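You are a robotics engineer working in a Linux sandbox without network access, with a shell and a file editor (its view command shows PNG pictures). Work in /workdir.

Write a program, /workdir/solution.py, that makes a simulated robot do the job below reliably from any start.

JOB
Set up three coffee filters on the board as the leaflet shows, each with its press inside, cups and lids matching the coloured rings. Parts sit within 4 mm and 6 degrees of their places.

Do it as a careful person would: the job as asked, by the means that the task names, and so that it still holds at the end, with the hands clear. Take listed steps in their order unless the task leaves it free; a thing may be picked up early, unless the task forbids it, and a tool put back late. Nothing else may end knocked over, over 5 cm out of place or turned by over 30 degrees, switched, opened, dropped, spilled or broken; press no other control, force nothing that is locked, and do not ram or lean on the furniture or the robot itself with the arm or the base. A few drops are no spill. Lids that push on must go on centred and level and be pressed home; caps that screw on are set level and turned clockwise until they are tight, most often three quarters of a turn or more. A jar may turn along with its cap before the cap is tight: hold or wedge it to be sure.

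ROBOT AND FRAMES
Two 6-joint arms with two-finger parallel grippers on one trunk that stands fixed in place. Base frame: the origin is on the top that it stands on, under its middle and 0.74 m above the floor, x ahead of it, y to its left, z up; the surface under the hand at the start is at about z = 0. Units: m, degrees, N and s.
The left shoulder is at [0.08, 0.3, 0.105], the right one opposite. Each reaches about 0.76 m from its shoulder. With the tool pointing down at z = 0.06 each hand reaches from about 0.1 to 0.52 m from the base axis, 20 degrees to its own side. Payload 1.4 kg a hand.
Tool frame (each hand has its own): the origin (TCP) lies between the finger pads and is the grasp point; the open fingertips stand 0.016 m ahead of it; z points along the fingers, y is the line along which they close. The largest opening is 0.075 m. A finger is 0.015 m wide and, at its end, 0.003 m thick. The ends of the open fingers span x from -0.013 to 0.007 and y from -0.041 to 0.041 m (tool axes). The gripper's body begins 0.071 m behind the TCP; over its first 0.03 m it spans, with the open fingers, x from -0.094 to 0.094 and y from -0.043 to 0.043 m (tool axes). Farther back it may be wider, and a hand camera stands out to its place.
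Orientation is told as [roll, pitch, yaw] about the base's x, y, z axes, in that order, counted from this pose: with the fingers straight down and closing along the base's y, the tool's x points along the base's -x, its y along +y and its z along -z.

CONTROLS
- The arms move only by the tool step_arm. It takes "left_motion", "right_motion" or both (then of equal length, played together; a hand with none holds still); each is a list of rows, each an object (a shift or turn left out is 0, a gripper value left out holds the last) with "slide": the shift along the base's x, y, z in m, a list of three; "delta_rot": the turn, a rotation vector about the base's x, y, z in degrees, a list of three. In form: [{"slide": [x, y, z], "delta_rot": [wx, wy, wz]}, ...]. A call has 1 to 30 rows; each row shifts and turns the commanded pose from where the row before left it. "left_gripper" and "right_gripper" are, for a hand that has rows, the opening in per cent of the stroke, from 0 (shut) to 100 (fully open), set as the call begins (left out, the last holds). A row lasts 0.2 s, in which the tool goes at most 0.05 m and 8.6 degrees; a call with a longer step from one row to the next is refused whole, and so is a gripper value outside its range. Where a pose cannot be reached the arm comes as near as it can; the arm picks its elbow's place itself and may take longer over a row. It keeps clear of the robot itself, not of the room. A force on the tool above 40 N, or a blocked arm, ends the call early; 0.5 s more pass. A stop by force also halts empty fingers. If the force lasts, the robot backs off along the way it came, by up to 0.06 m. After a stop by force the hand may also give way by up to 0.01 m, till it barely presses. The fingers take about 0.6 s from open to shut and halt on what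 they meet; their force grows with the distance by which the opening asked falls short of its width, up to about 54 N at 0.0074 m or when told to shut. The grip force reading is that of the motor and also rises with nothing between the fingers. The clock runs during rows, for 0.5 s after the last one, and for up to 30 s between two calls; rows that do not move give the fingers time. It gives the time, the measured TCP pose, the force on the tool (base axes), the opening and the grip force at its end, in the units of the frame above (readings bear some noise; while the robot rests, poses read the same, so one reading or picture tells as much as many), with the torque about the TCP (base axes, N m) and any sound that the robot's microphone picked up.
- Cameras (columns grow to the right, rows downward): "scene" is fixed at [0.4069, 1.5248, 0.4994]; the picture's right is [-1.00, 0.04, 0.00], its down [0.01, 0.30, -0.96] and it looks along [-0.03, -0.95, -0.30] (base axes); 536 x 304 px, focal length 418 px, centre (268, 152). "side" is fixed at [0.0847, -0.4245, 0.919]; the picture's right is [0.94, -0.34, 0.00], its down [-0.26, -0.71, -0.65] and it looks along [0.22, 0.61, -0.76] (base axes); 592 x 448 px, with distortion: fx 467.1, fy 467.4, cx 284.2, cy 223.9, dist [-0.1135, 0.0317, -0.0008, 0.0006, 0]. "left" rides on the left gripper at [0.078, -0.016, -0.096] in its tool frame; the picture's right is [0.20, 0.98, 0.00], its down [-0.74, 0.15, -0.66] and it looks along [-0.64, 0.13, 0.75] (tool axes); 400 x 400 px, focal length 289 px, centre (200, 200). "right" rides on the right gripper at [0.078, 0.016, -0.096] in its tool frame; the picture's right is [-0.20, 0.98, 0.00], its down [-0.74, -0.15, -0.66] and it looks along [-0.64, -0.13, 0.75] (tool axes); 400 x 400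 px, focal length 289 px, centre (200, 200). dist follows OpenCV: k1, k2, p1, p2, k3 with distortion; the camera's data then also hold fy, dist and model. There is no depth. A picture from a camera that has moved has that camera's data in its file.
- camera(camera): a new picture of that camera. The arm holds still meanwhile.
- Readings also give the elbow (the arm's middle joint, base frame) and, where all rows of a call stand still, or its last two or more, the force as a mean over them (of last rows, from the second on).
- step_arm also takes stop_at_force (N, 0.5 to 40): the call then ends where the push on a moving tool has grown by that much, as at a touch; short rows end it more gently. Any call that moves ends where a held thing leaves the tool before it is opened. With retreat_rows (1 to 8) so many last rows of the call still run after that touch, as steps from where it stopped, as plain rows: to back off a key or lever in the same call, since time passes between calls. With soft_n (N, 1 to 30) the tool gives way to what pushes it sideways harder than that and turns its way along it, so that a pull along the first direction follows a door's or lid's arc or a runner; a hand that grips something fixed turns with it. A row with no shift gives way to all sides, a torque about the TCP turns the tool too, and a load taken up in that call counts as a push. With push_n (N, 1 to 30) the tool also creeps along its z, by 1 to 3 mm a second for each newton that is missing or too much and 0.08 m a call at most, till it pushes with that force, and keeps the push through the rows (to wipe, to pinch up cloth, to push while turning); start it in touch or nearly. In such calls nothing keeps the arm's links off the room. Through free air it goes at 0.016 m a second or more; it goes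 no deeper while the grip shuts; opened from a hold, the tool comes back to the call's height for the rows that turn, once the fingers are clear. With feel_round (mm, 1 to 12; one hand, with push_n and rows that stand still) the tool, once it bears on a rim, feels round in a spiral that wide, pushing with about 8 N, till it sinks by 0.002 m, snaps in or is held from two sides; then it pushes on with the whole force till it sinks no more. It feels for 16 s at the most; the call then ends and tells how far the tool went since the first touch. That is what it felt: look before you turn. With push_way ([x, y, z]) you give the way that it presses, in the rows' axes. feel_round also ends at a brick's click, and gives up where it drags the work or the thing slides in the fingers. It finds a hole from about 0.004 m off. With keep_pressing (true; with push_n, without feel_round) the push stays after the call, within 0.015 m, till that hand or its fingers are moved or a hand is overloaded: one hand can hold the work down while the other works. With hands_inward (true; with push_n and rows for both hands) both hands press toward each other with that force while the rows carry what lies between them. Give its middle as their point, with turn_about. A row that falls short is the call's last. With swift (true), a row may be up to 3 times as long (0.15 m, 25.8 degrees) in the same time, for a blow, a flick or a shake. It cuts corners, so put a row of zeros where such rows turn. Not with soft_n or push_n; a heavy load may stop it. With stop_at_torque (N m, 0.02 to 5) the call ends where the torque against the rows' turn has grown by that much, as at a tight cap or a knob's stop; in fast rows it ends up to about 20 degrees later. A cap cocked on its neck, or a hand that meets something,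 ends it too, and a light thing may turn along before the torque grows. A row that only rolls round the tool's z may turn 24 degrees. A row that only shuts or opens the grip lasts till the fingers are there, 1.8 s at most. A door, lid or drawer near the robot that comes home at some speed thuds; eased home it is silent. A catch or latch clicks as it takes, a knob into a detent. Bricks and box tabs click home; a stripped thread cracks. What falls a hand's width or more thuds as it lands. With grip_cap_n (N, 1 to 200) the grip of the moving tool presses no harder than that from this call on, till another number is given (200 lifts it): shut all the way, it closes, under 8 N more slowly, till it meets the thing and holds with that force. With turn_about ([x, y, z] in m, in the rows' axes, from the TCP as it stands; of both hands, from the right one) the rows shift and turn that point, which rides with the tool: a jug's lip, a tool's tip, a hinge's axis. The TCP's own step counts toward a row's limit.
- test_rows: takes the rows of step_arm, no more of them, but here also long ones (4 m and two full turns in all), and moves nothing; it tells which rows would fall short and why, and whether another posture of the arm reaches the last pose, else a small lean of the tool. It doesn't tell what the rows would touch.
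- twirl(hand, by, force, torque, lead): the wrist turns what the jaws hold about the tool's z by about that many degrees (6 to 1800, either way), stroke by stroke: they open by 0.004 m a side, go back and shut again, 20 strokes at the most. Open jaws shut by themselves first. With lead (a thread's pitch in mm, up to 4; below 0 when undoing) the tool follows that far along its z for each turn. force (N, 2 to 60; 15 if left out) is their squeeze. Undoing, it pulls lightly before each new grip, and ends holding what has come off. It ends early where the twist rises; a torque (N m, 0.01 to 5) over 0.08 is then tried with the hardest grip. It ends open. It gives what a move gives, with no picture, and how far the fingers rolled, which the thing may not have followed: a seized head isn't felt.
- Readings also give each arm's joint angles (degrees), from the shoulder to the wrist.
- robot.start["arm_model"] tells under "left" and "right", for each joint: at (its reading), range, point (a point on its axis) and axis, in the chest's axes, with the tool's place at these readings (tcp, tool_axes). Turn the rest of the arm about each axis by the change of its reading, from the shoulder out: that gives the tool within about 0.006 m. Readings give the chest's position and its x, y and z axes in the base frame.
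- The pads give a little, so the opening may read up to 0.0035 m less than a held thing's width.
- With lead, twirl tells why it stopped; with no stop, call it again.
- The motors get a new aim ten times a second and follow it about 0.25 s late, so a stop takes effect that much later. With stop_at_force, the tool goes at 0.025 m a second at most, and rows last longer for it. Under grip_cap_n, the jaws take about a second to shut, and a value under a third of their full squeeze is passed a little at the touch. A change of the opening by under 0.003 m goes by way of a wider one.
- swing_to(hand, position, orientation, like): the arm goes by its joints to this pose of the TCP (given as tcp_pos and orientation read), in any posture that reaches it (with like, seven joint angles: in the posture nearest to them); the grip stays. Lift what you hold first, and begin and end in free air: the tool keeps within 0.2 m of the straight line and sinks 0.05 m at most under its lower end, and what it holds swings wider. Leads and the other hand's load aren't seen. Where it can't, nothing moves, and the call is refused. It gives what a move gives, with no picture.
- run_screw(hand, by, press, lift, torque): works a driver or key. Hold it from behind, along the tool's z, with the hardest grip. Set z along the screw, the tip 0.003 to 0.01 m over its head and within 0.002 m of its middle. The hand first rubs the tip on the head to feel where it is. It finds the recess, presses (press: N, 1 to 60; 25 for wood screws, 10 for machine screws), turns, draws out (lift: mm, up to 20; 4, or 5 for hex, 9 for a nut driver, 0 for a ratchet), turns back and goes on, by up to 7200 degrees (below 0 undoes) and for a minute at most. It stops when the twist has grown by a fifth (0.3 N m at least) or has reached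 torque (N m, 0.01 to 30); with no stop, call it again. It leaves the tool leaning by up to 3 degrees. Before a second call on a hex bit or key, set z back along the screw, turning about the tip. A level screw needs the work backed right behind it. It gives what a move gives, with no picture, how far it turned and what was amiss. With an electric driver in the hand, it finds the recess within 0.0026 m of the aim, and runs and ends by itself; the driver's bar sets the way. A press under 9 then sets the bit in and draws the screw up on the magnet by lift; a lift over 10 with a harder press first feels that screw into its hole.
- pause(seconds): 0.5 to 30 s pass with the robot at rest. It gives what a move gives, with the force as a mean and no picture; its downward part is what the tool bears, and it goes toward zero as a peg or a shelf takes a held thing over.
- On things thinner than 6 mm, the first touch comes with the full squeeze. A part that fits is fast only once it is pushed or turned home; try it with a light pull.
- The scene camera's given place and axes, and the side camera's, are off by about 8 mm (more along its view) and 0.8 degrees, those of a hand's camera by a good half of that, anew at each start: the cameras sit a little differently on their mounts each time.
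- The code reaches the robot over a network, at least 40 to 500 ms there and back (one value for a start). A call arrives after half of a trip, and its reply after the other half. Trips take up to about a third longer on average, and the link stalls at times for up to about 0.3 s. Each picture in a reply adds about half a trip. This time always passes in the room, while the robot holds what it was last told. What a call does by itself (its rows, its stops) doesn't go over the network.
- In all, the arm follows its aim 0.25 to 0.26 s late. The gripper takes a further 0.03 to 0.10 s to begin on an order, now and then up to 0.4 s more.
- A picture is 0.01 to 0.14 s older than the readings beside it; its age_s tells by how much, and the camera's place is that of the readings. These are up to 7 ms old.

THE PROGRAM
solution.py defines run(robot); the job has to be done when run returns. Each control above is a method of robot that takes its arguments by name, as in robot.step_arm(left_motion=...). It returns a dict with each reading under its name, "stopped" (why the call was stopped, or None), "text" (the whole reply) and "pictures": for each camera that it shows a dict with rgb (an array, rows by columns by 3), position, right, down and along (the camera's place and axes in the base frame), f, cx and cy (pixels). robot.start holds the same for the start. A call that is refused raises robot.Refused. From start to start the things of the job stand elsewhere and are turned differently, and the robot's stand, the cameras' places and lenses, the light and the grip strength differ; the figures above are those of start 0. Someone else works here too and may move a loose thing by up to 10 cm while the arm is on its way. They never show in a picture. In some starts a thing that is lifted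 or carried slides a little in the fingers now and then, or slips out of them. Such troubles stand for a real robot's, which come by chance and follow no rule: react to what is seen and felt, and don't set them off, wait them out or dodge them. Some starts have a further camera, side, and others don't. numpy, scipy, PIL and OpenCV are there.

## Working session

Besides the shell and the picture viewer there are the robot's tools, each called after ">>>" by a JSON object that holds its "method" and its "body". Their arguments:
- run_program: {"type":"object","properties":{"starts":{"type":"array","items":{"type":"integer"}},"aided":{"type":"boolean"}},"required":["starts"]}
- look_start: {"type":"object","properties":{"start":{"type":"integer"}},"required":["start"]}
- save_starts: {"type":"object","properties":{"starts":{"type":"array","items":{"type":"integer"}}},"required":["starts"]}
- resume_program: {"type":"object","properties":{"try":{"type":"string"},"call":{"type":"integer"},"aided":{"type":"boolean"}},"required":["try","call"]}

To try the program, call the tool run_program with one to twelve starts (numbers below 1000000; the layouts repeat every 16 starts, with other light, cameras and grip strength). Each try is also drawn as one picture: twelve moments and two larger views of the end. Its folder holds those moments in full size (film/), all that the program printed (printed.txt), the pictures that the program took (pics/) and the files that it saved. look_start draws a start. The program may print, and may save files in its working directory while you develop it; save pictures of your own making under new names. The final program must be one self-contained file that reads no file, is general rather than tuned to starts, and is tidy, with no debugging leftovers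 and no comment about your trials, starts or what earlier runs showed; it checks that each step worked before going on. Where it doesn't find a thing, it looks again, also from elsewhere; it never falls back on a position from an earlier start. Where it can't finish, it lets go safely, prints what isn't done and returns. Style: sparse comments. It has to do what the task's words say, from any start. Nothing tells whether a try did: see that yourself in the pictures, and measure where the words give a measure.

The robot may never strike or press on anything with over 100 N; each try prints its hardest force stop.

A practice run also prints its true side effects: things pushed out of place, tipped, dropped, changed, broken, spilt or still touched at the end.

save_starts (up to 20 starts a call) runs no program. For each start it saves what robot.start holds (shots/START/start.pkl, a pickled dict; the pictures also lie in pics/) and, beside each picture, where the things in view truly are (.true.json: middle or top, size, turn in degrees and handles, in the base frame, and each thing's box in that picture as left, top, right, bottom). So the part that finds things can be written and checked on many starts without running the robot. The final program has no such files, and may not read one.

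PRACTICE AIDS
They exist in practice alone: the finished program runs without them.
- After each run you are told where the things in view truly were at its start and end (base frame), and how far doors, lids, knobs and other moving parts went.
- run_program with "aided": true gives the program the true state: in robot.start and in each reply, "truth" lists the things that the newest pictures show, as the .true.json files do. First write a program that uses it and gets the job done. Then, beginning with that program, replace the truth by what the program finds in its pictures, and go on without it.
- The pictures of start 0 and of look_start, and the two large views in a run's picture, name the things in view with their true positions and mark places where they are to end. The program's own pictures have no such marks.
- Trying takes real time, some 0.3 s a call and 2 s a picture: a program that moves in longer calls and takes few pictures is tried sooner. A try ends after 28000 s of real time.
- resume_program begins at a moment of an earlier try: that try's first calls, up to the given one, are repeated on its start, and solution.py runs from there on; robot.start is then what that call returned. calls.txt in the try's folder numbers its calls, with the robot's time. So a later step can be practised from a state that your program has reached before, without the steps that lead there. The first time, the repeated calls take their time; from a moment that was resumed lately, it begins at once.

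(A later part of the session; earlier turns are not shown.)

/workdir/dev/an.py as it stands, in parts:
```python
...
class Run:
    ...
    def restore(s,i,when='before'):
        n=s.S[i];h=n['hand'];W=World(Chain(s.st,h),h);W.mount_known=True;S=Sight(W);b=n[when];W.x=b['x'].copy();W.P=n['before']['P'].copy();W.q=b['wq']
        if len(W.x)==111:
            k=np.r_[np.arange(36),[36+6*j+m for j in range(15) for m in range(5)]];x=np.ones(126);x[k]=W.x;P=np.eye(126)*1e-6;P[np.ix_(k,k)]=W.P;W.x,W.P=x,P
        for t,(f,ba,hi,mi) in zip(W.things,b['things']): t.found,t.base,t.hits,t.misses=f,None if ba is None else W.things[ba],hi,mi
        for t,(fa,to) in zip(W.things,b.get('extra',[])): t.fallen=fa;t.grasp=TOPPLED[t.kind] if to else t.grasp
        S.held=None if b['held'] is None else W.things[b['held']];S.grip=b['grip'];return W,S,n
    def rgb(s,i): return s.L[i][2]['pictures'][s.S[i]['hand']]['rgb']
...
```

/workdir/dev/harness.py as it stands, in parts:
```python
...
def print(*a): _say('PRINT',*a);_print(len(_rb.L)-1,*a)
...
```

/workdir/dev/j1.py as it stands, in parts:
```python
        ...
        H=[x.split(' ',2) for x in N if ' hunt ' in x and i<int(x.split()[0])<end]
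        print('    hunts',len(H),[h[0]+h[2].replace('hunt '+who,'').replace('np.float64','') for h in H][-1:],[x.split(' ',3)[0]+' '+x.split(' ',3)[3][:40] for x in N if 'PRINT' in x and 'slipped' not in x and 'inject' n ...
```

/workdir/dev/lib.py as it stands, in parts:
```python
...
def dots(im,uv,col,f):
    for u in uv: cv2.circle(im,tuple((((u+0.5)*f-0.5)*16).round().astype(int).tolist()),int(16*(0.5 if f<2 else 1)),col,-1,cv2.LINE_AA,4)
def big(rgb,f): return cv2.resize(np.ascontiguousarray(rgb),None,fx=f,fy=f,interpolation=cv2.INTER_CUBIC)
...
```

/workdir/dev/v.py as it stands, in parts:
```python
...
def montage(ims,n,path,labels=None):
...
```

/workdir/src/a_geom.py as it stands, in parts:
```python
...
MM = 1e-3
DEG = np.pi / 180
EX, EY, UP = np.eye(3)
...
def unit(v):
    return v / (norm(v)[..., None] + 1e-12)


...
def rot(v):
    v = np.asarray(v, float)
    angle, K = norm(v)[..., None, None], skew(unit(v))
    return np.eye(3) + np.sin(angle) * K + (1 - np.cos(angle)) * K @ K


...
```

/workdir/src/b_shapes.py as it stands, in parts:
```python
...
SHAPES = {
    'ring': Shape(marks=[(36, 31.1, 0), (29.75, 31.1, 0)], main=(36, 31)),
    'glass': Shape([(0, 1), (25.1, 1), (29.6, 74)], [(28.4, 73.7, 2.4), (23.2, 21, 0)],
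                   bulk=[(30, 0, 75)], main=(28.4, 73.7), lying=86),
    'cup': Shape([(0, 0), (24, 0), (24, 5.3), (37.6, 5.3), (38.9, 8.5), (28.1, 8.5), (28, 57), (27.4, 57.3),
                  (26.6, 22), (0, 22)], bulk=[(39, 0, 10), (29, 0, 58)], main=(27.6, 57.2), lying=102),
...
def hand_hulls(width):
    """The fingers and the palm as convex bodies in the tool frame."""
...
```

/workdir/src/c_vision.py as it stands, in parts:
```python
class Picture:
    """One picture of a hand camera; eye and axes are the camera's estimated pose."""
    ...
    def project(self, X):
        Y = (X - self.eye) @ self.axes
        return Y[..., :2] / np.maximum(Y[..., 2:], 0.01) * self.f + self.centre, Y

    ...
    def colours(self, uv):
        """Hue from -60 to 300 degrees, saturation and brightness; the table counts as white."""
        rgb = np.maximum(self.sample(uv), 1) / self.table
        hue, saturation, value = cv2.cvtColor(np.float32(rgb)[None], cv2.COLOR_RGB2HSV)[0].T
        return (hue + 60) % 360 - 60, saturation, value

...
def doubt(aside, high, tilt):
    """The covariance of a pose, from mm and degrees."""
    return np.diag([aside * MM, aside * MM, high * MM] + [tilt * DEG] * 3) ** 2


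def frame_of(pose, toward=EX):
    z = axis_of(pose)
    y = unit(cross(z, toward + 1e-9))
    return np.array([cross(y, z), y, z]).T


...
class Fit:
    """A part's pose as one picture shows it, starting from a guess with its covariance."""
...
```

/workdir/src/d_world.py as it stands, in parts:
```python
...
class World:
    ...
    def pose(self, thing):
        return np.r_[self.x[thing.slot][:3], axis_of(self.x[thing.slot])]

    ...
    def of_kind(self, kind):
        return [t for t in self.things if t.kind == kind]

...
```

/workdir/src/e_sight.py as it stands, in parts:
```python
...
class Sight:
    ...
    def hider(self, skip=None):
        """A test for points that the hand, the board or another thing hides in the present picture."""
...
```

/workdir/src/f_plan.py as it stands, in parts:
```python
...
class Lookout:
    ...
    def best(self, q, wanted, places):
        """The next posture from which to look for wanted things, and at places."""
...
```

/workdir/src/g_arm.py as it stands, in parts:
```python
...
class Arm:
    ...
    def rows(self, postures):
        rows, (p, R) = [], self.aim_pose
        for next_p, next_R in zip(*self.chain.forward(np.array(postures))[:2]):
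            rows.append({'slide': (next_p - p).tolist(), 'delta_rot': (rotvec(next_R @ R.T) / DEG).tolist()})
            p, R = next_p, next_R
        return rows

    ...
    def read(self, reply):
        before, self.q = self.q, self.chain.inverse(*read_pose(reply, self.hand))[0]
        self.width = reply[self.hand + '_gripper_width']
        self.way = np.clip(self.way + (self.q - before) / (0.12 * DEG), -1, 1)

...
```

>>> {"method": "run_program", "body": {"starts": [0,2,3,5,6,9,10,12], "aided": true}}

```text
start 0: the program ran to its end; ended at 581 s after 356 calls; force stops 0; side effects: none; picture: runs/025_start0/film.png
truly, at the start (base frame, m): milk glass middle [0.412, 0.58, 0.038], turned -125.0 degrees; red filter cup middle [0.223, 0.058, 0.029], turned -134.0 degrees; filter press middle [0.299, 0.34, 0.014], turned -118.0 degrees; red filter lid middle [0.219, 0.21, 0.014], turned -133.0 degrees; milk glass middle [0.262, -0.047, 0.038], turned -143.0 degrees; gold filter cup middle [0.638, 0.337, 0.029], turned -161.0 degrees; filter press middle [0.264, 0.269, 0.014], turned -139.0 degrees; gold filter lid middle [0.163, 0.125, 0.014], turned -125.0 degrees; milk glass middle [0.531, 0.382, 0.038], turned -145.0 degrees; green filter cup middle [0.127, -0.067, 0.029], turned -144.0 degrees; filter press middle [0.342, 0.411, 0.014], turned -119.0 degrees; green filter lid middle [0.465, 0.471, 0.014], turned -138.0 degrees; coffee board middle [0.385, 0.209, 0.016], turned -135.0 degrees; condensed milk tin middle [0.364, -0.421, 0.043], turned -117.0 degrees; roast coffee tin middle [0.293, -0.491, 0.043], turned -113.0 degrees; leaflet middle [0.676, 0.03, 0.133], turned -139.0 degrees
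truly, at the end (base frame, m): milk glass middle [0.31, 0.135, 0.057], turned 163.0 degrees; red filter cup middle [0.461, 0.284, 0.117], turned -81.0 degrees; filter press middle [0.461, 0.283, 0.124], turned -129.0 degrees; red filter lid middle [0.46, 0.283, 0.154], turned -130.0 degrees; milk glass middle [0.386, 0.208, 0.057], turned -114.0 degrees; gold filter cup middle [0.387, 0.208, 0.117], turned -162.0 degrees; filter press middle [0.387, 0.208, 0.124], turned -156.0 degrees; gold filter lid middle [0.388, 0.208, 0.154], turned -91.0 degrees; milk glass middle [0.46, 0.284, 0.057], turned -156.0 degrees; green filter cup middle [0.311, 0.134, 0.117], turned -91.0 degrees; filter press middle [0.311, 0.135, 0.124], turned -173.0 degrees; green filter lid middle [0.311, 0.134, 0.154], turned 165.0 degrees; roast coffee tin middle [0.293, -0.491, 0.043], turned -113.0 degrees; condensed milk tin middle [0.364, -0.421, 0.043], turned -117.0 degrees; coffee board middle [0.385, 0.209, 0.016], turned -135.0 degrees; peppercorn tin middle [0.032, -0.753, 0.043], turned -157.0 degrees
164 the green cup slipped out
356 All three filters are set up.

start 2: the program ran to its end; ended at 810 s after 278 calls; force stops 0; side effects: none; picture: runs/025_start2/film.png
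truly, at the start (base frame, m): milk glass middle [0.345, 0.504, 0.038], turned -164.0 degrees; red filter cup middle [0.073, 0.067, 0.029], turned -137.0 degrees; filter press middle [0.305, 0.351, 0.014], turned -143.0 degrees; red filter lid middle [0.181, 0.229, 0.014], turned -121.0 degrees; milk glass middle [0.256, 0.006, 0.038], turned -138.0 degrees; gold filter cup middle [0.542, 0.495, 0.029], turned -117.0 degrees; filter press middle [0.288, 0.27, 0.014], turned -137.0 degrees; gold filter lid middle [0.106, 0.175, 0.014], turned -140.0 degrees; milk glass middle [0.556, 0.359, 0.038], turned -142.0 degrees; green filter cup middle [0.143, -0.065, 0.029], turned -139.0 degrees; filter press middle [0.382, 0.378, 0.014], turned -121.0 degrees; green filter lid middle [0.441, 0.435, 0.014], turned -142.0 degrees; coffee board middle [0.385, 0.209, 0.016], turned -135.0 degrees; condensed milk tin middle [0.364, -0.421, 0.043], turned -117.0 degrees; roast coffee tin middle [0.293, -0.491, 0.043], turned -113.0 degrees; leaflet middle [0.566, -0.049, 0.133], turned -136.0 degrees
truly, at the end (base frame, m): milk glass middle [0.25, 0.264, 0.028], turned -153.0 degrees; red filter cup middle [0.073, 0.067, 0.029], turned -137.0 degrees; filter press middle [0.305, 0.351, 0.014], turned -143.0 degrees; red filter lid middle [0.172, 0.224, 0.014], turned -108.0 degrees; milk glass middle [0.384, 0.208, 0.057], turned -97.0 degrees; gold filter cup middle [0.542, 0.495, 0.029], turned -117.0 degrees; filter press middle [0.288, 0.27, 0.014], turned -137.0 degrees; gold filter lid middle [0.106, 0.175, 0.014], turned -140.0 degrees; milk glass middle [0.459, 0.283, 0.057], turned -150.0 degrees; green filter cup middle [0.143, -0.065, 0.029], turned -139.0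 degrees; filter press middle [0.382, 0.378, 0.014], turned -121.0 degrees; green filter lid middle [0.441, 0.435, 0.014], turned -142.0 degrees; roast coffee tin middle [0.293, -0.491, 0.043], turned -113.0 degrees; condensed milk tin middle [0.364, -0.421, 0.043], turned -117.0 degrees; peppercorn tin middle [0.032, -0.753, 0.043], turned -157.0 degrees
86 the glass slipped out
99 the glass is not where it was
105 the glass is not where it was
111 the glass is not where it was
141 the glass is not where it was
147 the glass is not where it was
210 the glass is not where it was
216 the glass is not where it was
225 the glass is not where it was
246 the glass is not where it was
255 the glass is not where it was
276 the glass is not where it was
276 gave up on the glass of the green ring
278 Not done: glass on the green ring, cup on the red ring, cup on the gold ring, cup on the green ring, press on the red ring, press on the gold ring, press on the green ring, lid on the red ring, lid on the gold ring, lid on the green ring

start 3: the program ran to its end; ended at 755 s after 416 calls; force stops 0; side effects: none; picture: runs/025_start3/film.png
truly, at the start (base frame, m): milk glass middle [0.481, 0.548, 0.038], turned -163.0 degrees; red filter cup middle [0.046, 0.097, 0.029], turned -129.0 degrees; filter press middle [0.329, 0.314, 0.014], turned -143.0 degrees; red filter lid middle [0.184, 0.234, 0.014], turned -158.0 degrees; milk glass middle [0.298, -0.024, 0.038], turned -132.0 degrees; gold filter cup middle [0.604, 0.509, 0.029], turned -119.0 degrees; filter press middle [0.286, 0.249, 0.014], turned -139.0 degrees; gold filter lid middle [0.142, 0.136, 0.014], turned -141.0 degrees; milk glass middle [0.556, 0.354, 0.038], turned -123.0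 degrees; green filter cup middle [0.146, -0.052, 0.029], turned -141.0 degrees; filter press middle [0.29, 0.397, 0.014], turned -114.0 degrees; green filter lid middle [0.451, 0.45, 0.014], turned -142.0 degrees; coffee board middle [0.385, 0.209, 0.016], turned -135.0 degrees; condensed milk tin middle [0.364, -0.421, 0.043], turned -117.0 degrees; roast coffee tin middle [0.293, -0.491, 0.043], turned -113.0 degrees; leaflet middle [0.633, -0.011, 0.133], turned -137.0 degrees
truly, at the end (base frame, m): milk glass middle [0.311, 0.134, 0.057], turned 133.0 degrees; red filter cup middle [0.46, 0.283, 0.117], turned -116.0 degrees; filter press middle [0.46, 0.283, 0.124], turned -157.0 degrees; red filter lid middle [0.461, 0.283, 0.154], turned 180.0 degrees; milk glass middle [0.386, 0.208, 0.057], turned -105.0 degrees; gold filter cup middle [0.386, 0.208, 0.117], turned -156.0 degrees; filter press middle [0.387, 0.208, 0.124], turned -157.0 degrees; gold filter lid middle [0.387, 0.207, 0.154], turned -111.0 degrees; milk glass middle [0.46, 0.282, 0.057], turned -131.0 degrees; green filter cup middle [0.312, 0.133, 0.117], turned -98.0 degrees; filter press middle [0.312, 0.134, 0.124], turned -169.0 degrees; green filter lid middle [0.313, 0.133, 0.154], turned 164.0 degrees; roast coffee tin middle [0.293, -0.491, 0.043], turned -113.0 degrees; condensed milk tin middle [0.364, -0.421, 0.043], turned -117.0 degrees; coffee board middle [0.385, 0.209, 0.016], turned -135.0 degrees; leaflet middle [0.633, -0.011, 0.133], turned -137.0 degrees
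120 the red cup slipped out
416 All three filters are set up.

start 5: the program ran to its end; ended at 686 s after 421 calls; force stops 0; side effects: none; picture: runs/025_start5/film.png
truly, at the start (base frame, m): milk glass middle [0.088, -0.127, 0.038], turned -41.0 degrees; red filter cup middle [0.555, -0.509, 0.029], turned -13.0 degrees; filter press middle [0.286, -0.265, 0.014], turned -38.0 degrees; red filter lid middle [0.36, -0.375, 0.014], turned -27.0 degrees; milk glass middle [0.603, -0.322, 0.038], turned -66.0 degrees; gold filter cup middle [0.135, 0.044, 0.029], turned -37.0 degrees; filter press middle [0.386, -0.287, 0.014], turned -41.0 degrees; gold filter lid middle [0.474, -0.416, 0.014], turned -50.0 degrees; milk glass middle [0.292, -0.004, 0.038], turned -29.0 degrees; green filter cup middle [0.699, -0.427, 0.029], turned -34.0 degrees; filter press middle [0.224, -0.219, 0.014], turned -24.0 degrees; green filter lid middle [0.198, -0.048, 0.014], turned -48.0 degrees; leaflet middle [0.571, 0.152, 0.133], turned -58.0 degrees; coffee board middle [0.428, -0.18, 0.016], turned -45.0 degrees
truly, at the end (base frame, m): milk glass middle [0.502, -0.255, 0.057], turned -95.0 degrees; red filter cup middle [0.354, -0.105, 0.117], turned 55.0 degrees; filter press middle [0.502, -0.254, 0.124], turned -40.0 degrees; red filter lid middle [0.355, -0.105, 0.154], turned 20.0 degrees; milk glass middle [0.429, -0.181, 0.057], turned -32.0 degrees; gold filter cup middle [0.428, -0.181, 0.117], turned -96.0 degrees; filter press middle [0.428, -0.18, 0.124], turned -9.0 degrees; gold filter lid middle [0.428, -0.181, 0.154], turned -11.0 degrees; milk glass middle [0.353, -0.106, 0.057], turned -52.0 degrees; green filter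 cup middle [0.503, -0.255, 0.117], turned -17.0 degrees; filter press middle [0.354, -0.106, 0.124], turned 4.0 degrees; green filter lid middle [0.503, -0.254, 0.154], turned -102.0 degrees; coffee board middle [0.428, -0.18, 0.016], turned -45.0 degrees; lamp oil bottle middle [0.074, 0.781, 0.103], turned -23.0 degrees
125 the red cup slipped out
363 the gold lid slipped out
421 All three filters are set up.

start 6: the program ran to its end; ended at 496 s after 218 calls; force stops 0; side effects: none; picture: runs/025_start6/film.png
truly, at the start (base frame, m): milk glass middle [0.112, -0.048, 0.038], turned -47.0 degrees; red filter cup middle [0.611, -0.51, 0.029], turned -38.0 degrees; filter press middle [0.322, -0.225, 0.014], turned -48.0 degrees; red filter lid middle [0.431, -0.361, 0.014], turned -39.0 degrees; milk glass middle [0.63, -0.3, 0.038], turned -41.0 degrees; gold filter cup middle [0.144, 0.061, 0.029], turned -26.0 degrees; filter press middle [0.362, -0.284, 0.014], turned -59.0 degrees; gold filter lid middle [0.316, -0.425, 0.014], turned -71.0 degrees; milk glass middle [0.238, -0.024, 0.038], turned -43.0 degrees; green filter cup middle [0.702, -0.442, 0.029], turned -20.0 degrees; filter press middle [0.256, -0.268, 0.014], turned -52.0 degrees; green filter lid middle [0.168, -0.207, 0.014], turned -14.0 degrees; coffee board middle [0.428, -0.18, 0.016], turned -45.0 degrees; leaflet middle [0.59, 0.04, 0.133], turned -27.0 degrees
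truly, at the end (base frame, m): milk glass middle [0.112, -0.048, 0.038], turned -47.0 degrees; red filter cup middle [0.611, -0.51, 0.029], turned -38.0 degrees; filter press middle [0.322, -0.225, 0.014], turned -48.0 degrees; red filter lid middle [0.431, -0.361, 0.014], turned -39.0 degrees; milk glass middle [0.285, -0.315, 0.028], turned -65.0 degrees; gold filter cup middle [0.144, 0.061, 0.029], turned -26.0 degrees; filter press middle [0.379, -0.255, 0.014], turned -66.0 degrees; gold filter lid middle [0.316, -0.425, 0.014], turned -71.0 degrees; milk glass middle [0.353, -0.106, 0.057], turned -66.0 degrees; green filter cup middle [0.702, -0.442, 0.029], turned -20.0 degrees; filter press middle [0.256, -0.268, 0.014], turned -52.0 degrees; green filter lid middle [0.168, -0.207, 0.014], turned -14.0 degrees; coffee board middle [0.428, -0.18, 0.016], turned -45.0 degrees; lamp oil bottle middle [0.074, 0.781, 0.103], turned -23.0 degrees; leaflet middle [0.59, 0.04, 0.133], turned -27.0 degrees
68 the glass slipped out
84 the glass is not where it was
90 the glass is not where it was
123 the glass is not where it was
129 the glass is not where it was
141 the glass is not where it was
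150 the glass is not where it was
156 the glass is not where it was
180 the glass is not where it was
186 the glass is not where it was
207 the glass is not where it was
216 the glass is not where it was
216 gave up on the glass of the gold ring
218 Not done: glass on the gold ring, glass on the green ring, cup on the red ring, cup on the gold ring, cup on the green ring, press on the red ring, press on the gold ring, press on the green ring, lid on the red ring, lid on the gold ring, lid on the green ring

start 9: the program ran to its end; ended at 382 s after 176 calls; force stops 0; side effects: none; picture: runs/025_start9/film.png
truly, at the start (base frame, m): milk glass middle [0.104, -0.165, 0.038], turned -58.0 degrees; red filter cup middle [0.52, -0.53, 0.029], turned -34.0 degrees; filter press middle [0.318, -0.252, 0.014], turned -48.0 degrees; red filter lid middle [0.297, -0.351, 0.014], turned -22.0 degrees; milk glass middle [0.618, -0.324, 0.038], turned -55.0 degrees; gold filter cup middle [0.156, 0.051, 0.029], turned -42.0 degrees; filter press middle [0.38, -0.299, 0.014], turned -51.0 degrees; gold filter lid middle [0.422, -0.469, 0.014], turned -72.0 degrees; milk glass middle [0.281, 0.009, 0.038], turned -30.0 degrees; green filter cup middle [0.698, -0.424, 0.029], turned -62.0 degrees; filter press middle [0.259, -0.196, 0.014], turned -58.0 degrees; green filter lid middle [0.183, -0.094, 0.014], turned -79.0 degrees; leaflet middle [0.572, 0.14, 0.133], turned -30.0 degrees
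truly, at the end (base frame, m): milk glass middle [0.104, -0.165, 0.038], turned -58.0 degrees; red filter cup middle [0.52, -0.53, 0.029], turned -34.0 degrees; filter press middle [0.31, -0.243, 0.014], turned -47.0 degrees; red filter lid middle [0.286, -0.368, 0.014], turned -26.0 degrees; milk glass middle [0.333, -0.302, 0.027], turned -40.0 degrees; gold filter cup middle [0.156, 0.051, 0.029], turned -42.0 degrees; filter press middle [0.38, -0.299, 0.014], turned -51.0 degrees; gold filter lid middle [0.422, -0.469, 0.014], turned -72.0 degrees; milk glass middle [0.354, -0.107, 0.057], turned -51.0 degrees; green filter cup middle [0.698, -0.424, 0.029], turned -62.0 degrees; filter press middle [0.259, -0.196, 0.014], turned -58.0 degrees; green filter lid middle [0.183, -0.094, 0.014], turned -79.0 degrees; lamp oil bottle middle [0.074, 0.781, 0.103], turned -23.0 degrees
75 the glass slipped out
87 the glass is not where it was
108 the glass is not where it was
114 the glass is not where it was
120 the glass is not where it was
126 the glass is not where it was
132 the glass is not where it was
138 the glass is not where it was
147 the glass is not where it was
153 the glass is not where it was
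162 the glass is not where it was
174 the glass is not where it was
174 gave up on the glass of the gold ring
176 Not done: glass on the gold ring, glass on the green ring, cup on the red ring, cup on the gold ring, cup on the green ring, press on the red ring, press on the gold ring, press on the green ring, lid on the red ring, lid on the gold ring, lid on the green ring

start 10: the program ran to its end; ended at 767 s after 449 calls; force stops 0; side effects: none; picture: runs/025_start10/film.png
truly, at the start (base frame, m): milk glass middle [0.054, -0.095, 0.038], turned -41.0 degrees; red filter cup middle [0.435, -0.625, 0.029], turned -73.0 degrees; filter press middle [0.214, -0.347, 0.014], turned -34.0 degrees; red filter lid middle [0.273, -0.437, 0.014], turned -37.0 degrees; milk glass middle [0.572, -0.36, 0.038], turned -7.0 degrees; gold filter cup middle [0.13, 0.057, 0.029], turned -52.0 degrees; filter press middle [0.255, -0.291, 0.014], turned -46.0 degrees; gold filter lid middle [0.483, -0.457, 0.014], turned -58.0 degrees; milk glass middle [0.219, -0.062, 0.038], turned -24.0 degrees; green filter cup middle [0.563, -0.575, 0.029], turned -52.0 degrees; filter press middle [0.17, -0.25, 0.014], turned -39.0 degrees; green filter lid middle [0.151, -0.145, 0.014], turned -30.0 degrees; leaflet middle [0.572, 0.031, 0.133], turned -44.0 degrees; coffee board middle [0.357, -0.251, 0.016], turned -45.0 degrees
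truly, at the end (base frame, m): milk glass middle [0.431, -0.326, 0.057], turned -162.0 degrees; red filter cup middle [0.283, -0.176, 0.117], turned 1.0 degrees; filter press middle [0.358, -0.251, 0.124], turned 25.0 degrees; red filter lid middle [0.283, -0.175, 0.154], turned 23.0 degrees; milk glass middle [0.358, -0.251, 0.057], turned -29.0 degrees; gold filter cup middle [0.358, -0.251, 0.117], turned -113.0 degrees; filter press middle [0.283, -0.176, 0.124], turned -58.0 degrees; gold filter lid middle [0.358, -0.25, 0.154], turned -27.0 degrees; milk glass middle [0.283, -0.176, 0.057], turned -56.0 degrees; green filter cup middle [0.431, -0.325, 0.117], turned -32.0 degrees; filter press middle [0.432, -0.325, 0.124], turned -14.0 degrees; green filter lid middle [0.432, -0.325, 0.154], turned -74.0 degrees; coffee board middle [0.357, -0.251, 0.016], turned -45.0 degrees; leaflet middle [0.572, 0.031, 0.133], turned -44.0 degrees; lamp oil bottle middle [0.004, 0.711, 0.103], turned -23.0 degrees
44 the glass slipped out
203 the green cup slipped out
367 the red lid slipped out
449 All three filters are set up.

start 12: the program ran to its end; ended at 488 s after 201 calls; force stops 0; side effects: none; picture: runs/025_start12/film.png
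truly, at the start (base frame, m): milk glass middle [0.523, 0.512, 0.038], turned -167.0 degrees; red filter cup middle [0.051, 0.142, 0.029], turned -117.0 degrees; filter press middle [0.353, 0.311, 0.014], turned -163.0 degrees; red filter lid middle [0.228, 0.179, 0.014], turned -132.0 degrees; milk glass middle [0.348, -0.066, 0.038], turned -97.0 degrees; gold filter cup middle [0.749, 0.373, 0.029], turned -136.0 degrees; filter press middle [0.315, 0.226, 0.014], turned -121.0 degrees; gold filter lid middle [0.194, 0.07, 0.014], turned -148.0 degrees; milk glass middle [0.621, 0.282, 0.038], turned -126.0 degrees; green filter cup middle [0.153, -0.038, 0.029], turned -100.0 degrees; filter press middle [0.428, 0.346, 0.014], turned -125.0 degrees; green filter lid middle [0.583, 0.397, 0.014], turned -121.0 degrees; coffee board middle [0.421, 0.173, 0.016], turned -135.0 degrees; condensed milk tin middle [0.4, -0.456, 0.043], turned -117.0 degrees; roast coffee tin middle [0.329, -0.527, 0.043], turned -113.0 degrees; leaflet middle [0.654, -0.133, 0.133], turned -134.0 degrees
truly, at the end (base frame, m): milk glass middle [0.495, 0.248, 0.057], turned 166.0 degrees; red filter cup middle [0.051, 0.142, 0.029], turned -117.0 degrees; filter press middle [0.353, 0.311, 0.014], turned -163.0 degrees; red filter lid middle [0.228, 0.179, 0.014], turned -132.0 degrees; milk glass middle [0.348, -0.066, 0.038], turned -97.0 degrees; gold filter cup middle [0.749, 0.373, 0.029], turned -136.0 degrees; filter press middle [0.315, 0.226, 0.014], turned -121.0 degrees; gold filter lid middle [0.194, 0.07, 0.014], turned -148.0 degrees; milk glass middle [0.613, 0.339, 0.028], turned -59.0 degrees; green filter cup middle [0.153, -0.038, 0.029], turned -100.0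 degrees; filter press middle [0.428, 0.346, 0.014], turned -125.0 degrees; green filter lid middle [0.583, 0.397, 0.014], turned -121.0 degrees; roast coffee tin middle [0.329, -0.527, 0.043], turned -113.0 degrees; condensed milk tin middle [0.4, -0.456, 0.043], turned -117.0 degrees; peppercorn tin middle [0.067, -0.788, 0.043], turned -157.0 degrees
33 the glass slipped out
84 the glass is not where it was
93 the glass is not where it was
118 the glass is not where it was
124 the glass is not where it was
136 the glass is not where it was
142 the glass is not where it was
151 the glass is not where it was
157 the glass is not where it was
178 the glass is not where it was
184 the glass is not where it was
190 the glass is not where it was
199 the glass is not where it was
199 gave up on the glass of the gold ring
201 Not done: glass on the gold ring, glass on the green ring, cup on the red ring, cup on the gold ring, cup on the green ring, press on the red ring, press on the gold ring, press on the green ring, lid on the red ring, lid on the gold ring, lid on the green ring
```

```bash
cd /workdir; python dev/j1.py 025 | cut -c1-220 | grep -A1 "inject glass" | grep inject; grep -E "hunt|PRINT" runs/025_start6/notes.txt | sed 's/np.float64//' | cut -c1-110 | head -24; cat > dev/k4.py <<'E'
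exec(open('/workdir/dev/an.py').read())
ims=[];lab=[]
for name,xy in (('025_start2',(.25,.264)),('025_start6',(.285,-.315)),('025_start9',(.333,-.302)),('025_start12',(.613,.339))):
    r=Run(name);i0=int([l for l in open(f'runs/{name}/notes.txt') if 'inject' in l][0].split()[0]);c=[]
    for i,n in r.S.items():
        if i>i0:
            Y=(np.r_[xy,0.028]-n['eye'])@n['axes'];uv=Y[:2]/Y[2]*289+200
            if Y[2]>0 and 60<uv[0]<340 and 60<uv[1]<230: c.append((i,uv,Y[2]))
    for i,uv,d in c[:: max(1,len(c)//6)][:6]:
        h=int(0.075*289/d);im=cv2.getRectSubPix(np.ascontiguousarray(r.rgb(i)),(2*h,2*h),tuple(map(float,uv)));ims.append(cv2.resize(im,(220,220),interpolation=cv2.INTER_CUBIC));lab.append('%s %d d%.0f'%(name[9:],i,d*1000))
montage(ims,6,'view/a.png',lab)
E
python dev/k4.py
```

```text
44 t95 PRINT inject glass [-146.7, 12.1, 72.7] -> [(44, [258.0, -140.0, 69.0], 0), (61, [257.0, -141.0, 99.0], 1)]
33 t82 PRINT inject glass [-176.4, 15.6, 74.3] -> [(33, [613.0, 339.0, 28.0], 85), (60, [512.0, 505.0, 59.0], 1)]
86 t187 PRINT inject glass [83.2, -49.2, 104.7] -> [(86, [247.0, 263.0, 28.0], 85), (87, [250.0, 264.0, 28.0], 85)]
68 t132 PRINT inject glass [94.6, -130.9, 106.8] -> [(68, [285.0, -315.0, 28.0], 85)]
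75 t156 PRINT inject glass [4.1, -66.7, 74.7] -> [(75, [333.0, -302.0, 27.0], 86)]
68 t132 PRINT inject glass [94.6, -130.9, 106.8]
68 t132 PRINT the glass slipped out
71 t137 hunt glass 7 3 None [((0.81), 1, [308.0, -420.0, -7.0], 10)]
74 t146 hunt glass 7 4 None [((0.61), 1, [306.0, -421.0, 8.0], 17)]
77 t154 hunt glass 7 5 None [((0.6), 2, [411.0, -181.0, 40.0], 27)]
81 t172 hunt glass 2 0 gold ring [((0.81), 3, [420.0, -182.0, 15.0], 19)]
84 t188 PRINT the glass is not where it was
90 t202 PRINT the glass is not where it was
102 t216 hunt glass 3 6 None [((0.94), 1, [427.0, -178.0, 13.0], 17)]
105 t225 hunt glass 3 7 None [((0.75), 2, [429.0, -181.0, 14.0], 19)]
108 t236 hunt glass 3 8 None [((0.72), 1, [406.0, -176.0, 10.0], 2)]
111 t246 hunt glass 3 9 None [((0.68), 4, [418.0, -182.0, 19.0], 5)]
114 t257 hunt glass 3 10 None [((0.94), 2, [420.0, -182.0, 10.0], 8)]
117 t269 hunt glass 3 11 None [((0.93), 2, [420.0, -181.0, 9.0], 9)]
120 t281 hunt glass 2 0 gold ring [((0.84), 5, [418.0, -183.0, 19.0], 4)]
123 t301 PRINT the glass is not where it was
129 t314 PRINT the glass is not where it was
141 t333 PRINT the glass is not where it was
150 t349 PRINT the glass is not where it was
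156 t363 PRINT the glass is not where it was
168 t378 hunt glass 6 3 None [((1.0), 1, [419.0, -185.0, 12.0], 12)]
171 t386 hunt glass 6 4 None [((1.0), 1, [419.0, -185.0, 11.0], 12)]
174 t393 hunt glass 6 5 None [((0.93), 2, [421.0, -186.0, 9.0], 14)]
177 t402 hunt glass 2 0 gold ring [((0.73), 3, [422.0, -180.0, 9.0], 11)]
```

View /workdir/view/a.png

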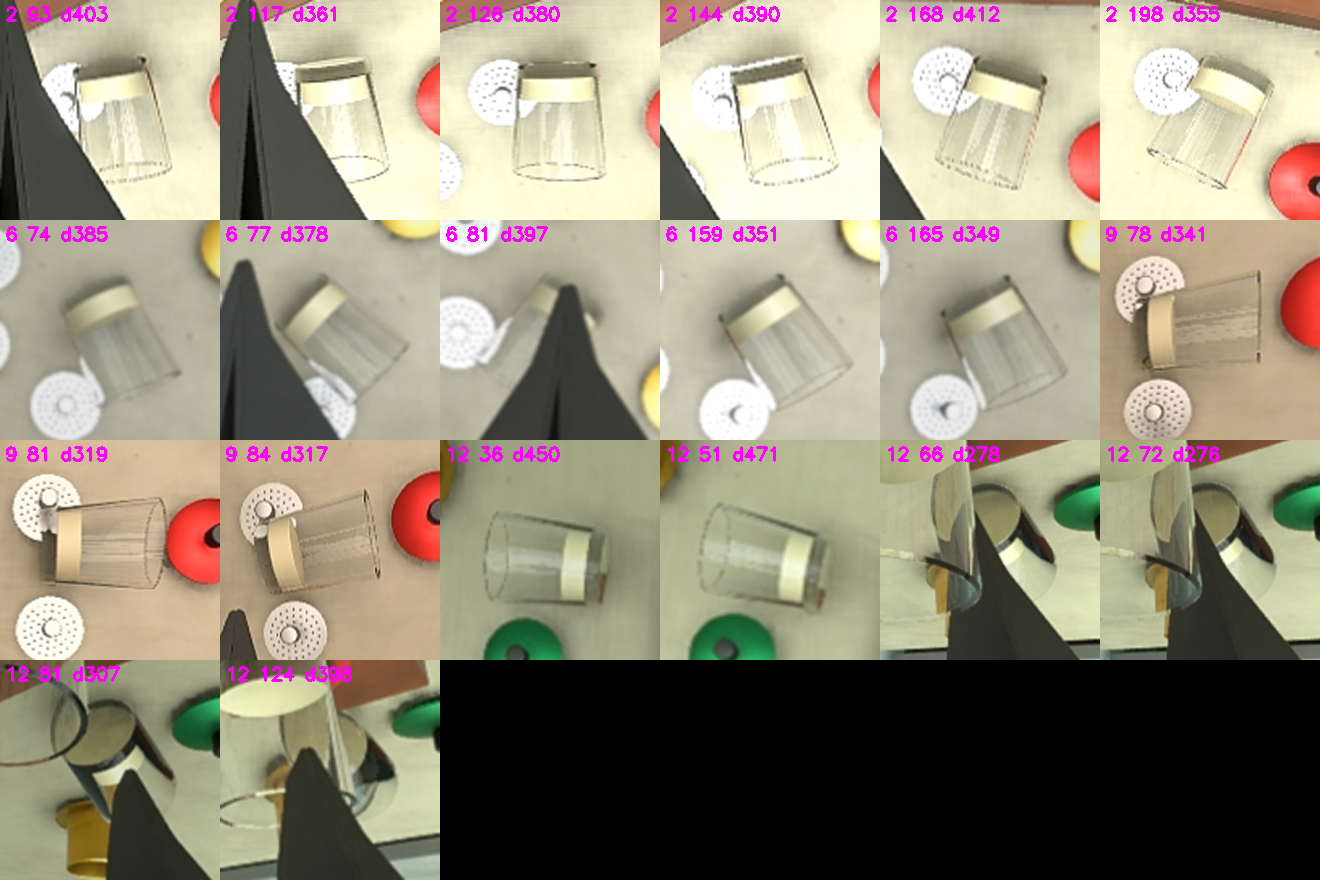

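```bash
cd /workdir; cat > dev/k5.py <<'E'
exec(open('/workdir/dev/an.py').read())
import os
CASES=(('025_start2',(.25,.264)),('025_start6',(.285,-.315)),('025_start9',(.333,-.302)),('025_start12',(.613,.339)))
def views(name,xy,n=10):
    r=Run(name);i0=int([l for l in open(f'runs/{name}/notes.txt') if 'inject' in l][0].split()[0]);V=[]
    for i,s in r.S.items():
        if i>i0 and s['caller'][1]=='search':
            Y=(np.r_[xy,0.028]-s['eye'])@s['axes'];uv=Y[:2]/Y[2]*289+200
            if Y[2]>0 and 40<uv[0]<360 and 40<uv[1]<300 and len(V)<n:
                W,S,_=r.restore(i,'after');S.pic=Picture(r.L[i][2]['pictures'][s['hand']]);S.hulls=hand_hulls(s['width']);S.pic.eye,S.pic.axes=s['eye'],s['axes']
                th=[t for t in W.of_kind('glass') if t.fallen][0];V.append((i,r.rgb(i),S.pic,S.hider(th)))
    return V
def lying(c,yaw):
    a=rot(yaw*UP)@rot(86*DEG*EY)@UP;return np.r_[c-0.037*a,a]
if __name__=='__main__':
  ims=[];out={}
  for name,xy in CASES:
    V=views(name,xy);sh=SHAPES['glass'];best=[]
    for yaw in np.arange(0,360,15)*DEG:
        F=[Fit(p,sh,lying(np.r_[xy,0.028],yaw),doubt(6,1.5,4),h) for _,_,p,h in V[:4]]
        best.append((np.mean([f.quality*f.share for f in F]),yaw,np.median([f.pose for f in F],0)))
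    best.sort(key=lambda b:-b[0]);pose=best[0][2];out[name]=pose;print(name,[(round(b[0],2),round(b[1]/DEG)) for b in best[:5]],pose[:3]*1000)
    for k,(i,rgb,p,h) in enumerate(V):
        f=Fit(p,sh,pose,doubt(2,1,2),h)
        if f.share<0.5: continue
        line,o,w,g=f.dbg;print('  ',i,'q%.2f sh%.2f n%d'%(f.quality,f.share,len(g)),{int(c):'%.2f/%d'%(g[line.circle==c].mean(),(line.circle==c).sum()) for c in np.unique(line.circle)})
        if k<3 or name[-2:]=='12':
            im=big(rgb,3);dots(im,line.uv[g>0.3],(0,0,255),3);dots(im,line.uv[g<=0.3],(255,0,255),3);ims.append(cv2.getRectSubPix(im,(300,300),tuple(map(float,line.uv.mean(0)*3))))
  montage(ims[:12],4,'view/a.png',list(range(len(ims[:12]))));pickle.dump(out,open('dev/lying.pkl','wb'))
E
python dev/k5.py
```

```text
025_start2 [(np.float64(0.3), 210), (np.float64(0.28), 195), (np.float64(0.27), 105), (np.float64(0.26), 120), (np.float64(0.25), 45)] [283.9 291.5  26.1]
   93 q0.77 sh0.60 n61 {21: '0.41/17', 40: '0.99/35', 41: '0.61/9'}
   126 q0.58 sh1.00 n103 {1: '0.01/14', 21: '0.35/24', 40: '0.93/36', 41: '0.60/29'}
   159 q0.57 sh0.81 n87 {1: '0.02/7', 21: '0.53/21', 40: '0.56/36', 41: '0.78/23'}
   168 q0.47 sh1.00 n100 {1: '0.03/14', 21: '0.32/24', 40: '0.50/34', 41: '0.77/28'}
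025_start6 [(np.float64(0.32), 195), (np.float64(0.32), 180), (np.float64(0.32), 165), (np.float64(0.25), 90), (np.float64(0.22), 105)] [ 315.  -314.2   25.1]
   74 q0.50 sh1.00 n103 {1: '0.57/14', 21: '0.74/24', 40: '0.31/36', 41: '0.49/29'}
   77 q0.59 sh0.95 n106 {1: '0.93/14', 21: '0.96/23', 40: '0.53/38', 41: '0.22/31'}
   114 q0.69 sh0.54 n53 {1: '0.79/4', 21: '0.93/13', 40: '0.70/29', 41: '0.14/7'}
025_start9 [(np.float64(0.63), 225), (np.float64(0.62), 240), (np.float64(0.49), 135), (np.float64(0.45), 330), (np.float64(0.42), 315)] [ 364.  -270.7   22.2]
   78 q0.67 sh0.93 n101 {1: '0.55/16', 21: '0.77/26', 40: '0.86/29', 41: '0.45/30'}
   81 q0.71 sh0.97 n105 {1: '0.47/16', 21: '0.98/30', 40: '0.61/42', 41: '0.70/17'}
   84 q0.72 sh1.00 n126 {1: '0.39/18', 21: '0.79/30', 40: '0.76/43', 41: '0.78/35'}
025_start12 [(np.float64(0.65), 45), (np.float64(0.65), 30), (np.float64(0.53), 135), (np.float64(0.52), 60), (np.float64(0.47), 120)] [579.4 319.9  23.5]
   36 q0.59 sh1.00 n75 {1: '0.30/13', 21: '0.90/20', 40: '0.44/30', 41: '0.74/12'}
   42 q0.68 sh1.00 n90 {1: '0.63/16', 21: '0.92/24', 40: '0.79/36', 41: '0.03/14'}
   51 q0.64 sh1.00 n75 {1: '0.40/14', 21: '0.90/20', 40: '0.50/29', 41: '0.80/12'}
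   169 q0.63 sh1.00 n72 {1: '0.97/13', 21: '0.99/18', 40: '0.18/29', 41: '0.79/12'}
```

View /workdir/view/a.png

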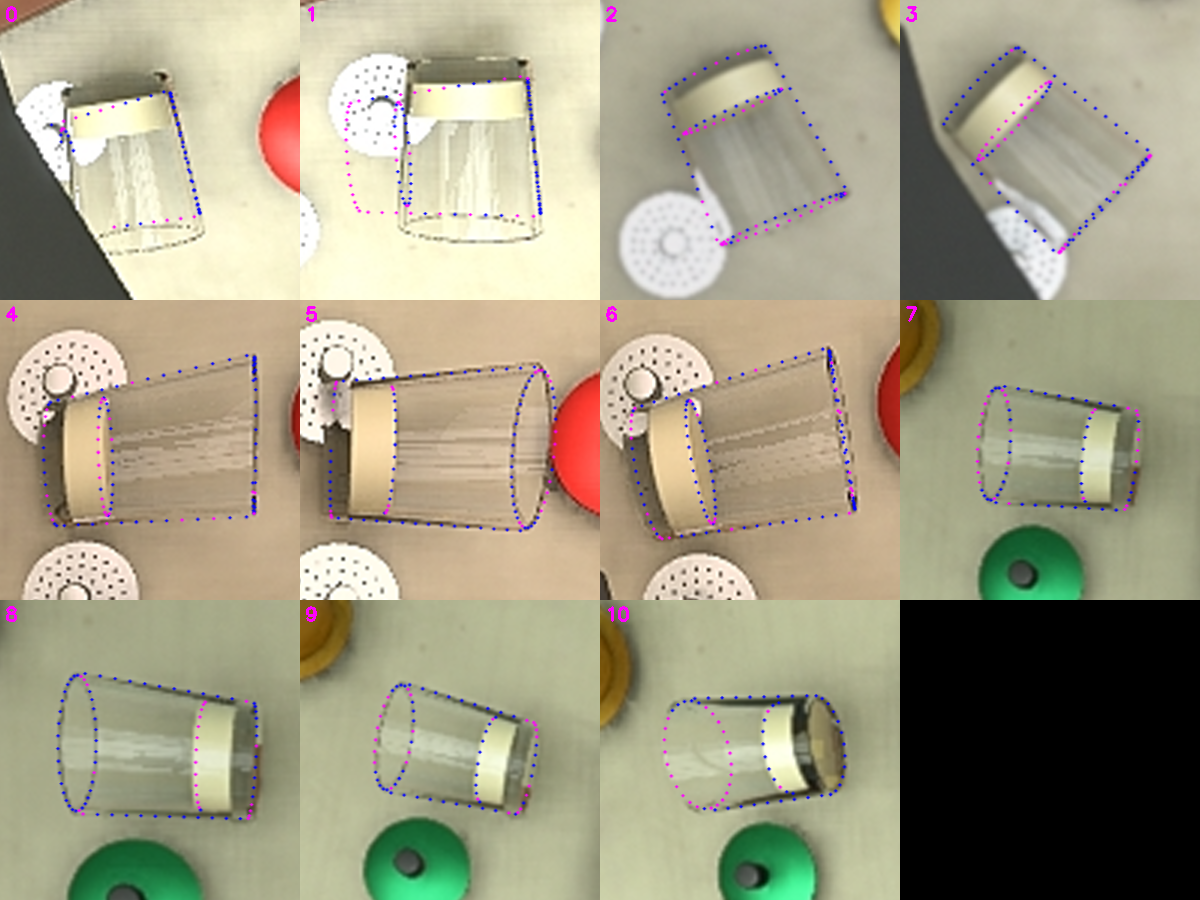

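```bash
cd /workdir; cp -r src dev/src_v9; cat > dev/k6.py <<'E'
__name__='x';exec(open('/workdir/dev/k5.py').read())
# edge profile along the axis, near side, for lying glasses
P=pickle.load(open('dev/lying.pkl','rb'));sh=SHAPES['glass']
for name,xy in CASES[1:]:
    for i,rgb,p,h in views(name,xy):
        f=Fit(p,sh,P[name],doubt(2,1,2),h)
        if f.share<0.9: continue
        R=frame_of(f.pose,p.eye-f.pose[:3]);z=np.arange(-3,30,1.0);rows=[]
        for a in np.linspace(-0.7,0.7,9):
            X=f.pose[:3]+np.c_[22.8*np.cos(a)+0*z,22.8*np.sin(a)+0*z,z]*MM@R.T;rows.append(np.array(p.colours(p.project(X)[0])))
        hh,s,v=np.median(rows,0);el=np.degrees(np.arcsin(unit(p.eye-f.pose[:3])@R[:,2]))
        print(name[9:],i,'el%.0f'%el,' '.join('%d'%(10*x) for x in v),'| sat %.2f hue %.0f'%(s[18],hh[18]))
E
python dev/k6.py
```

```text
6 74 el7 8 7 7 7 6 6 6 6 7 8 10 11 12 12 12 12 12 12 12 12 12 12 11 11 10 9 8 8 8 8 8 8 8 | sat 0.07 hue 55
6 77 el10 7 7 7 6 6 6 6 5 5 5 5 7 9 10 11 11 11 11 11 11 11 11 11 11 11 11 10 9 8 7 8 8 8 | sat 0.06 hue 57
9 78 el10 7 7 6 6 5 5 5 5 5 4 4 7 11 12 11 11 11 11 11 11 11 11 11 11 11 11 11 9 8 8 7 8 8 | sat 0.05 hue 61
9 81 el-3 5 5 4 4 4 4 4 4 4 9 11 12 11 11 11 11 11 11 11 11 11 11 11 12 10 8 8 8 9 9 9 9 9 | sat 0.04 hue 61
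9 84 el11 7 6 6 6 5 5 5 5 4 6 10 11 11 11 11 11 11 11 11 11 11 11 11 12 11 9 9 9 9 8 7 7 7 | sat 0.05 hue 58
12 36 el-9 6 6 6 6 6 6 6 6 7 9 11 12 12 11 11 11 11 11 11 11 11 11 12 11 10 8 8 7 7 7 7 8 8 | sat 0.06 hue 58
12 42 el-4 6 6 6 6 5 5 5 5 5 5 6 9 12 12 12 12 12 12 12 12 12 12 12 12 12 12 10 9 8 8 8 8 8 | sat 0.05 hue 66
12 51 el-11 6 6 6 6 6 6 5 5 7 9 11 12 12 12 12 12 12 12 12 12 12 12 12 12 11 9 8 8 8 8 8 8 8 | sat 0.05 hue 62
12 169 el-28 3 3 3 3 2 2 2 4 7 10 12 12 12 12 12 12 12 12 12 12 12 12 12 12 11 10 9 8 8 8 8 8 8 | sat 0.06 hue 60
```

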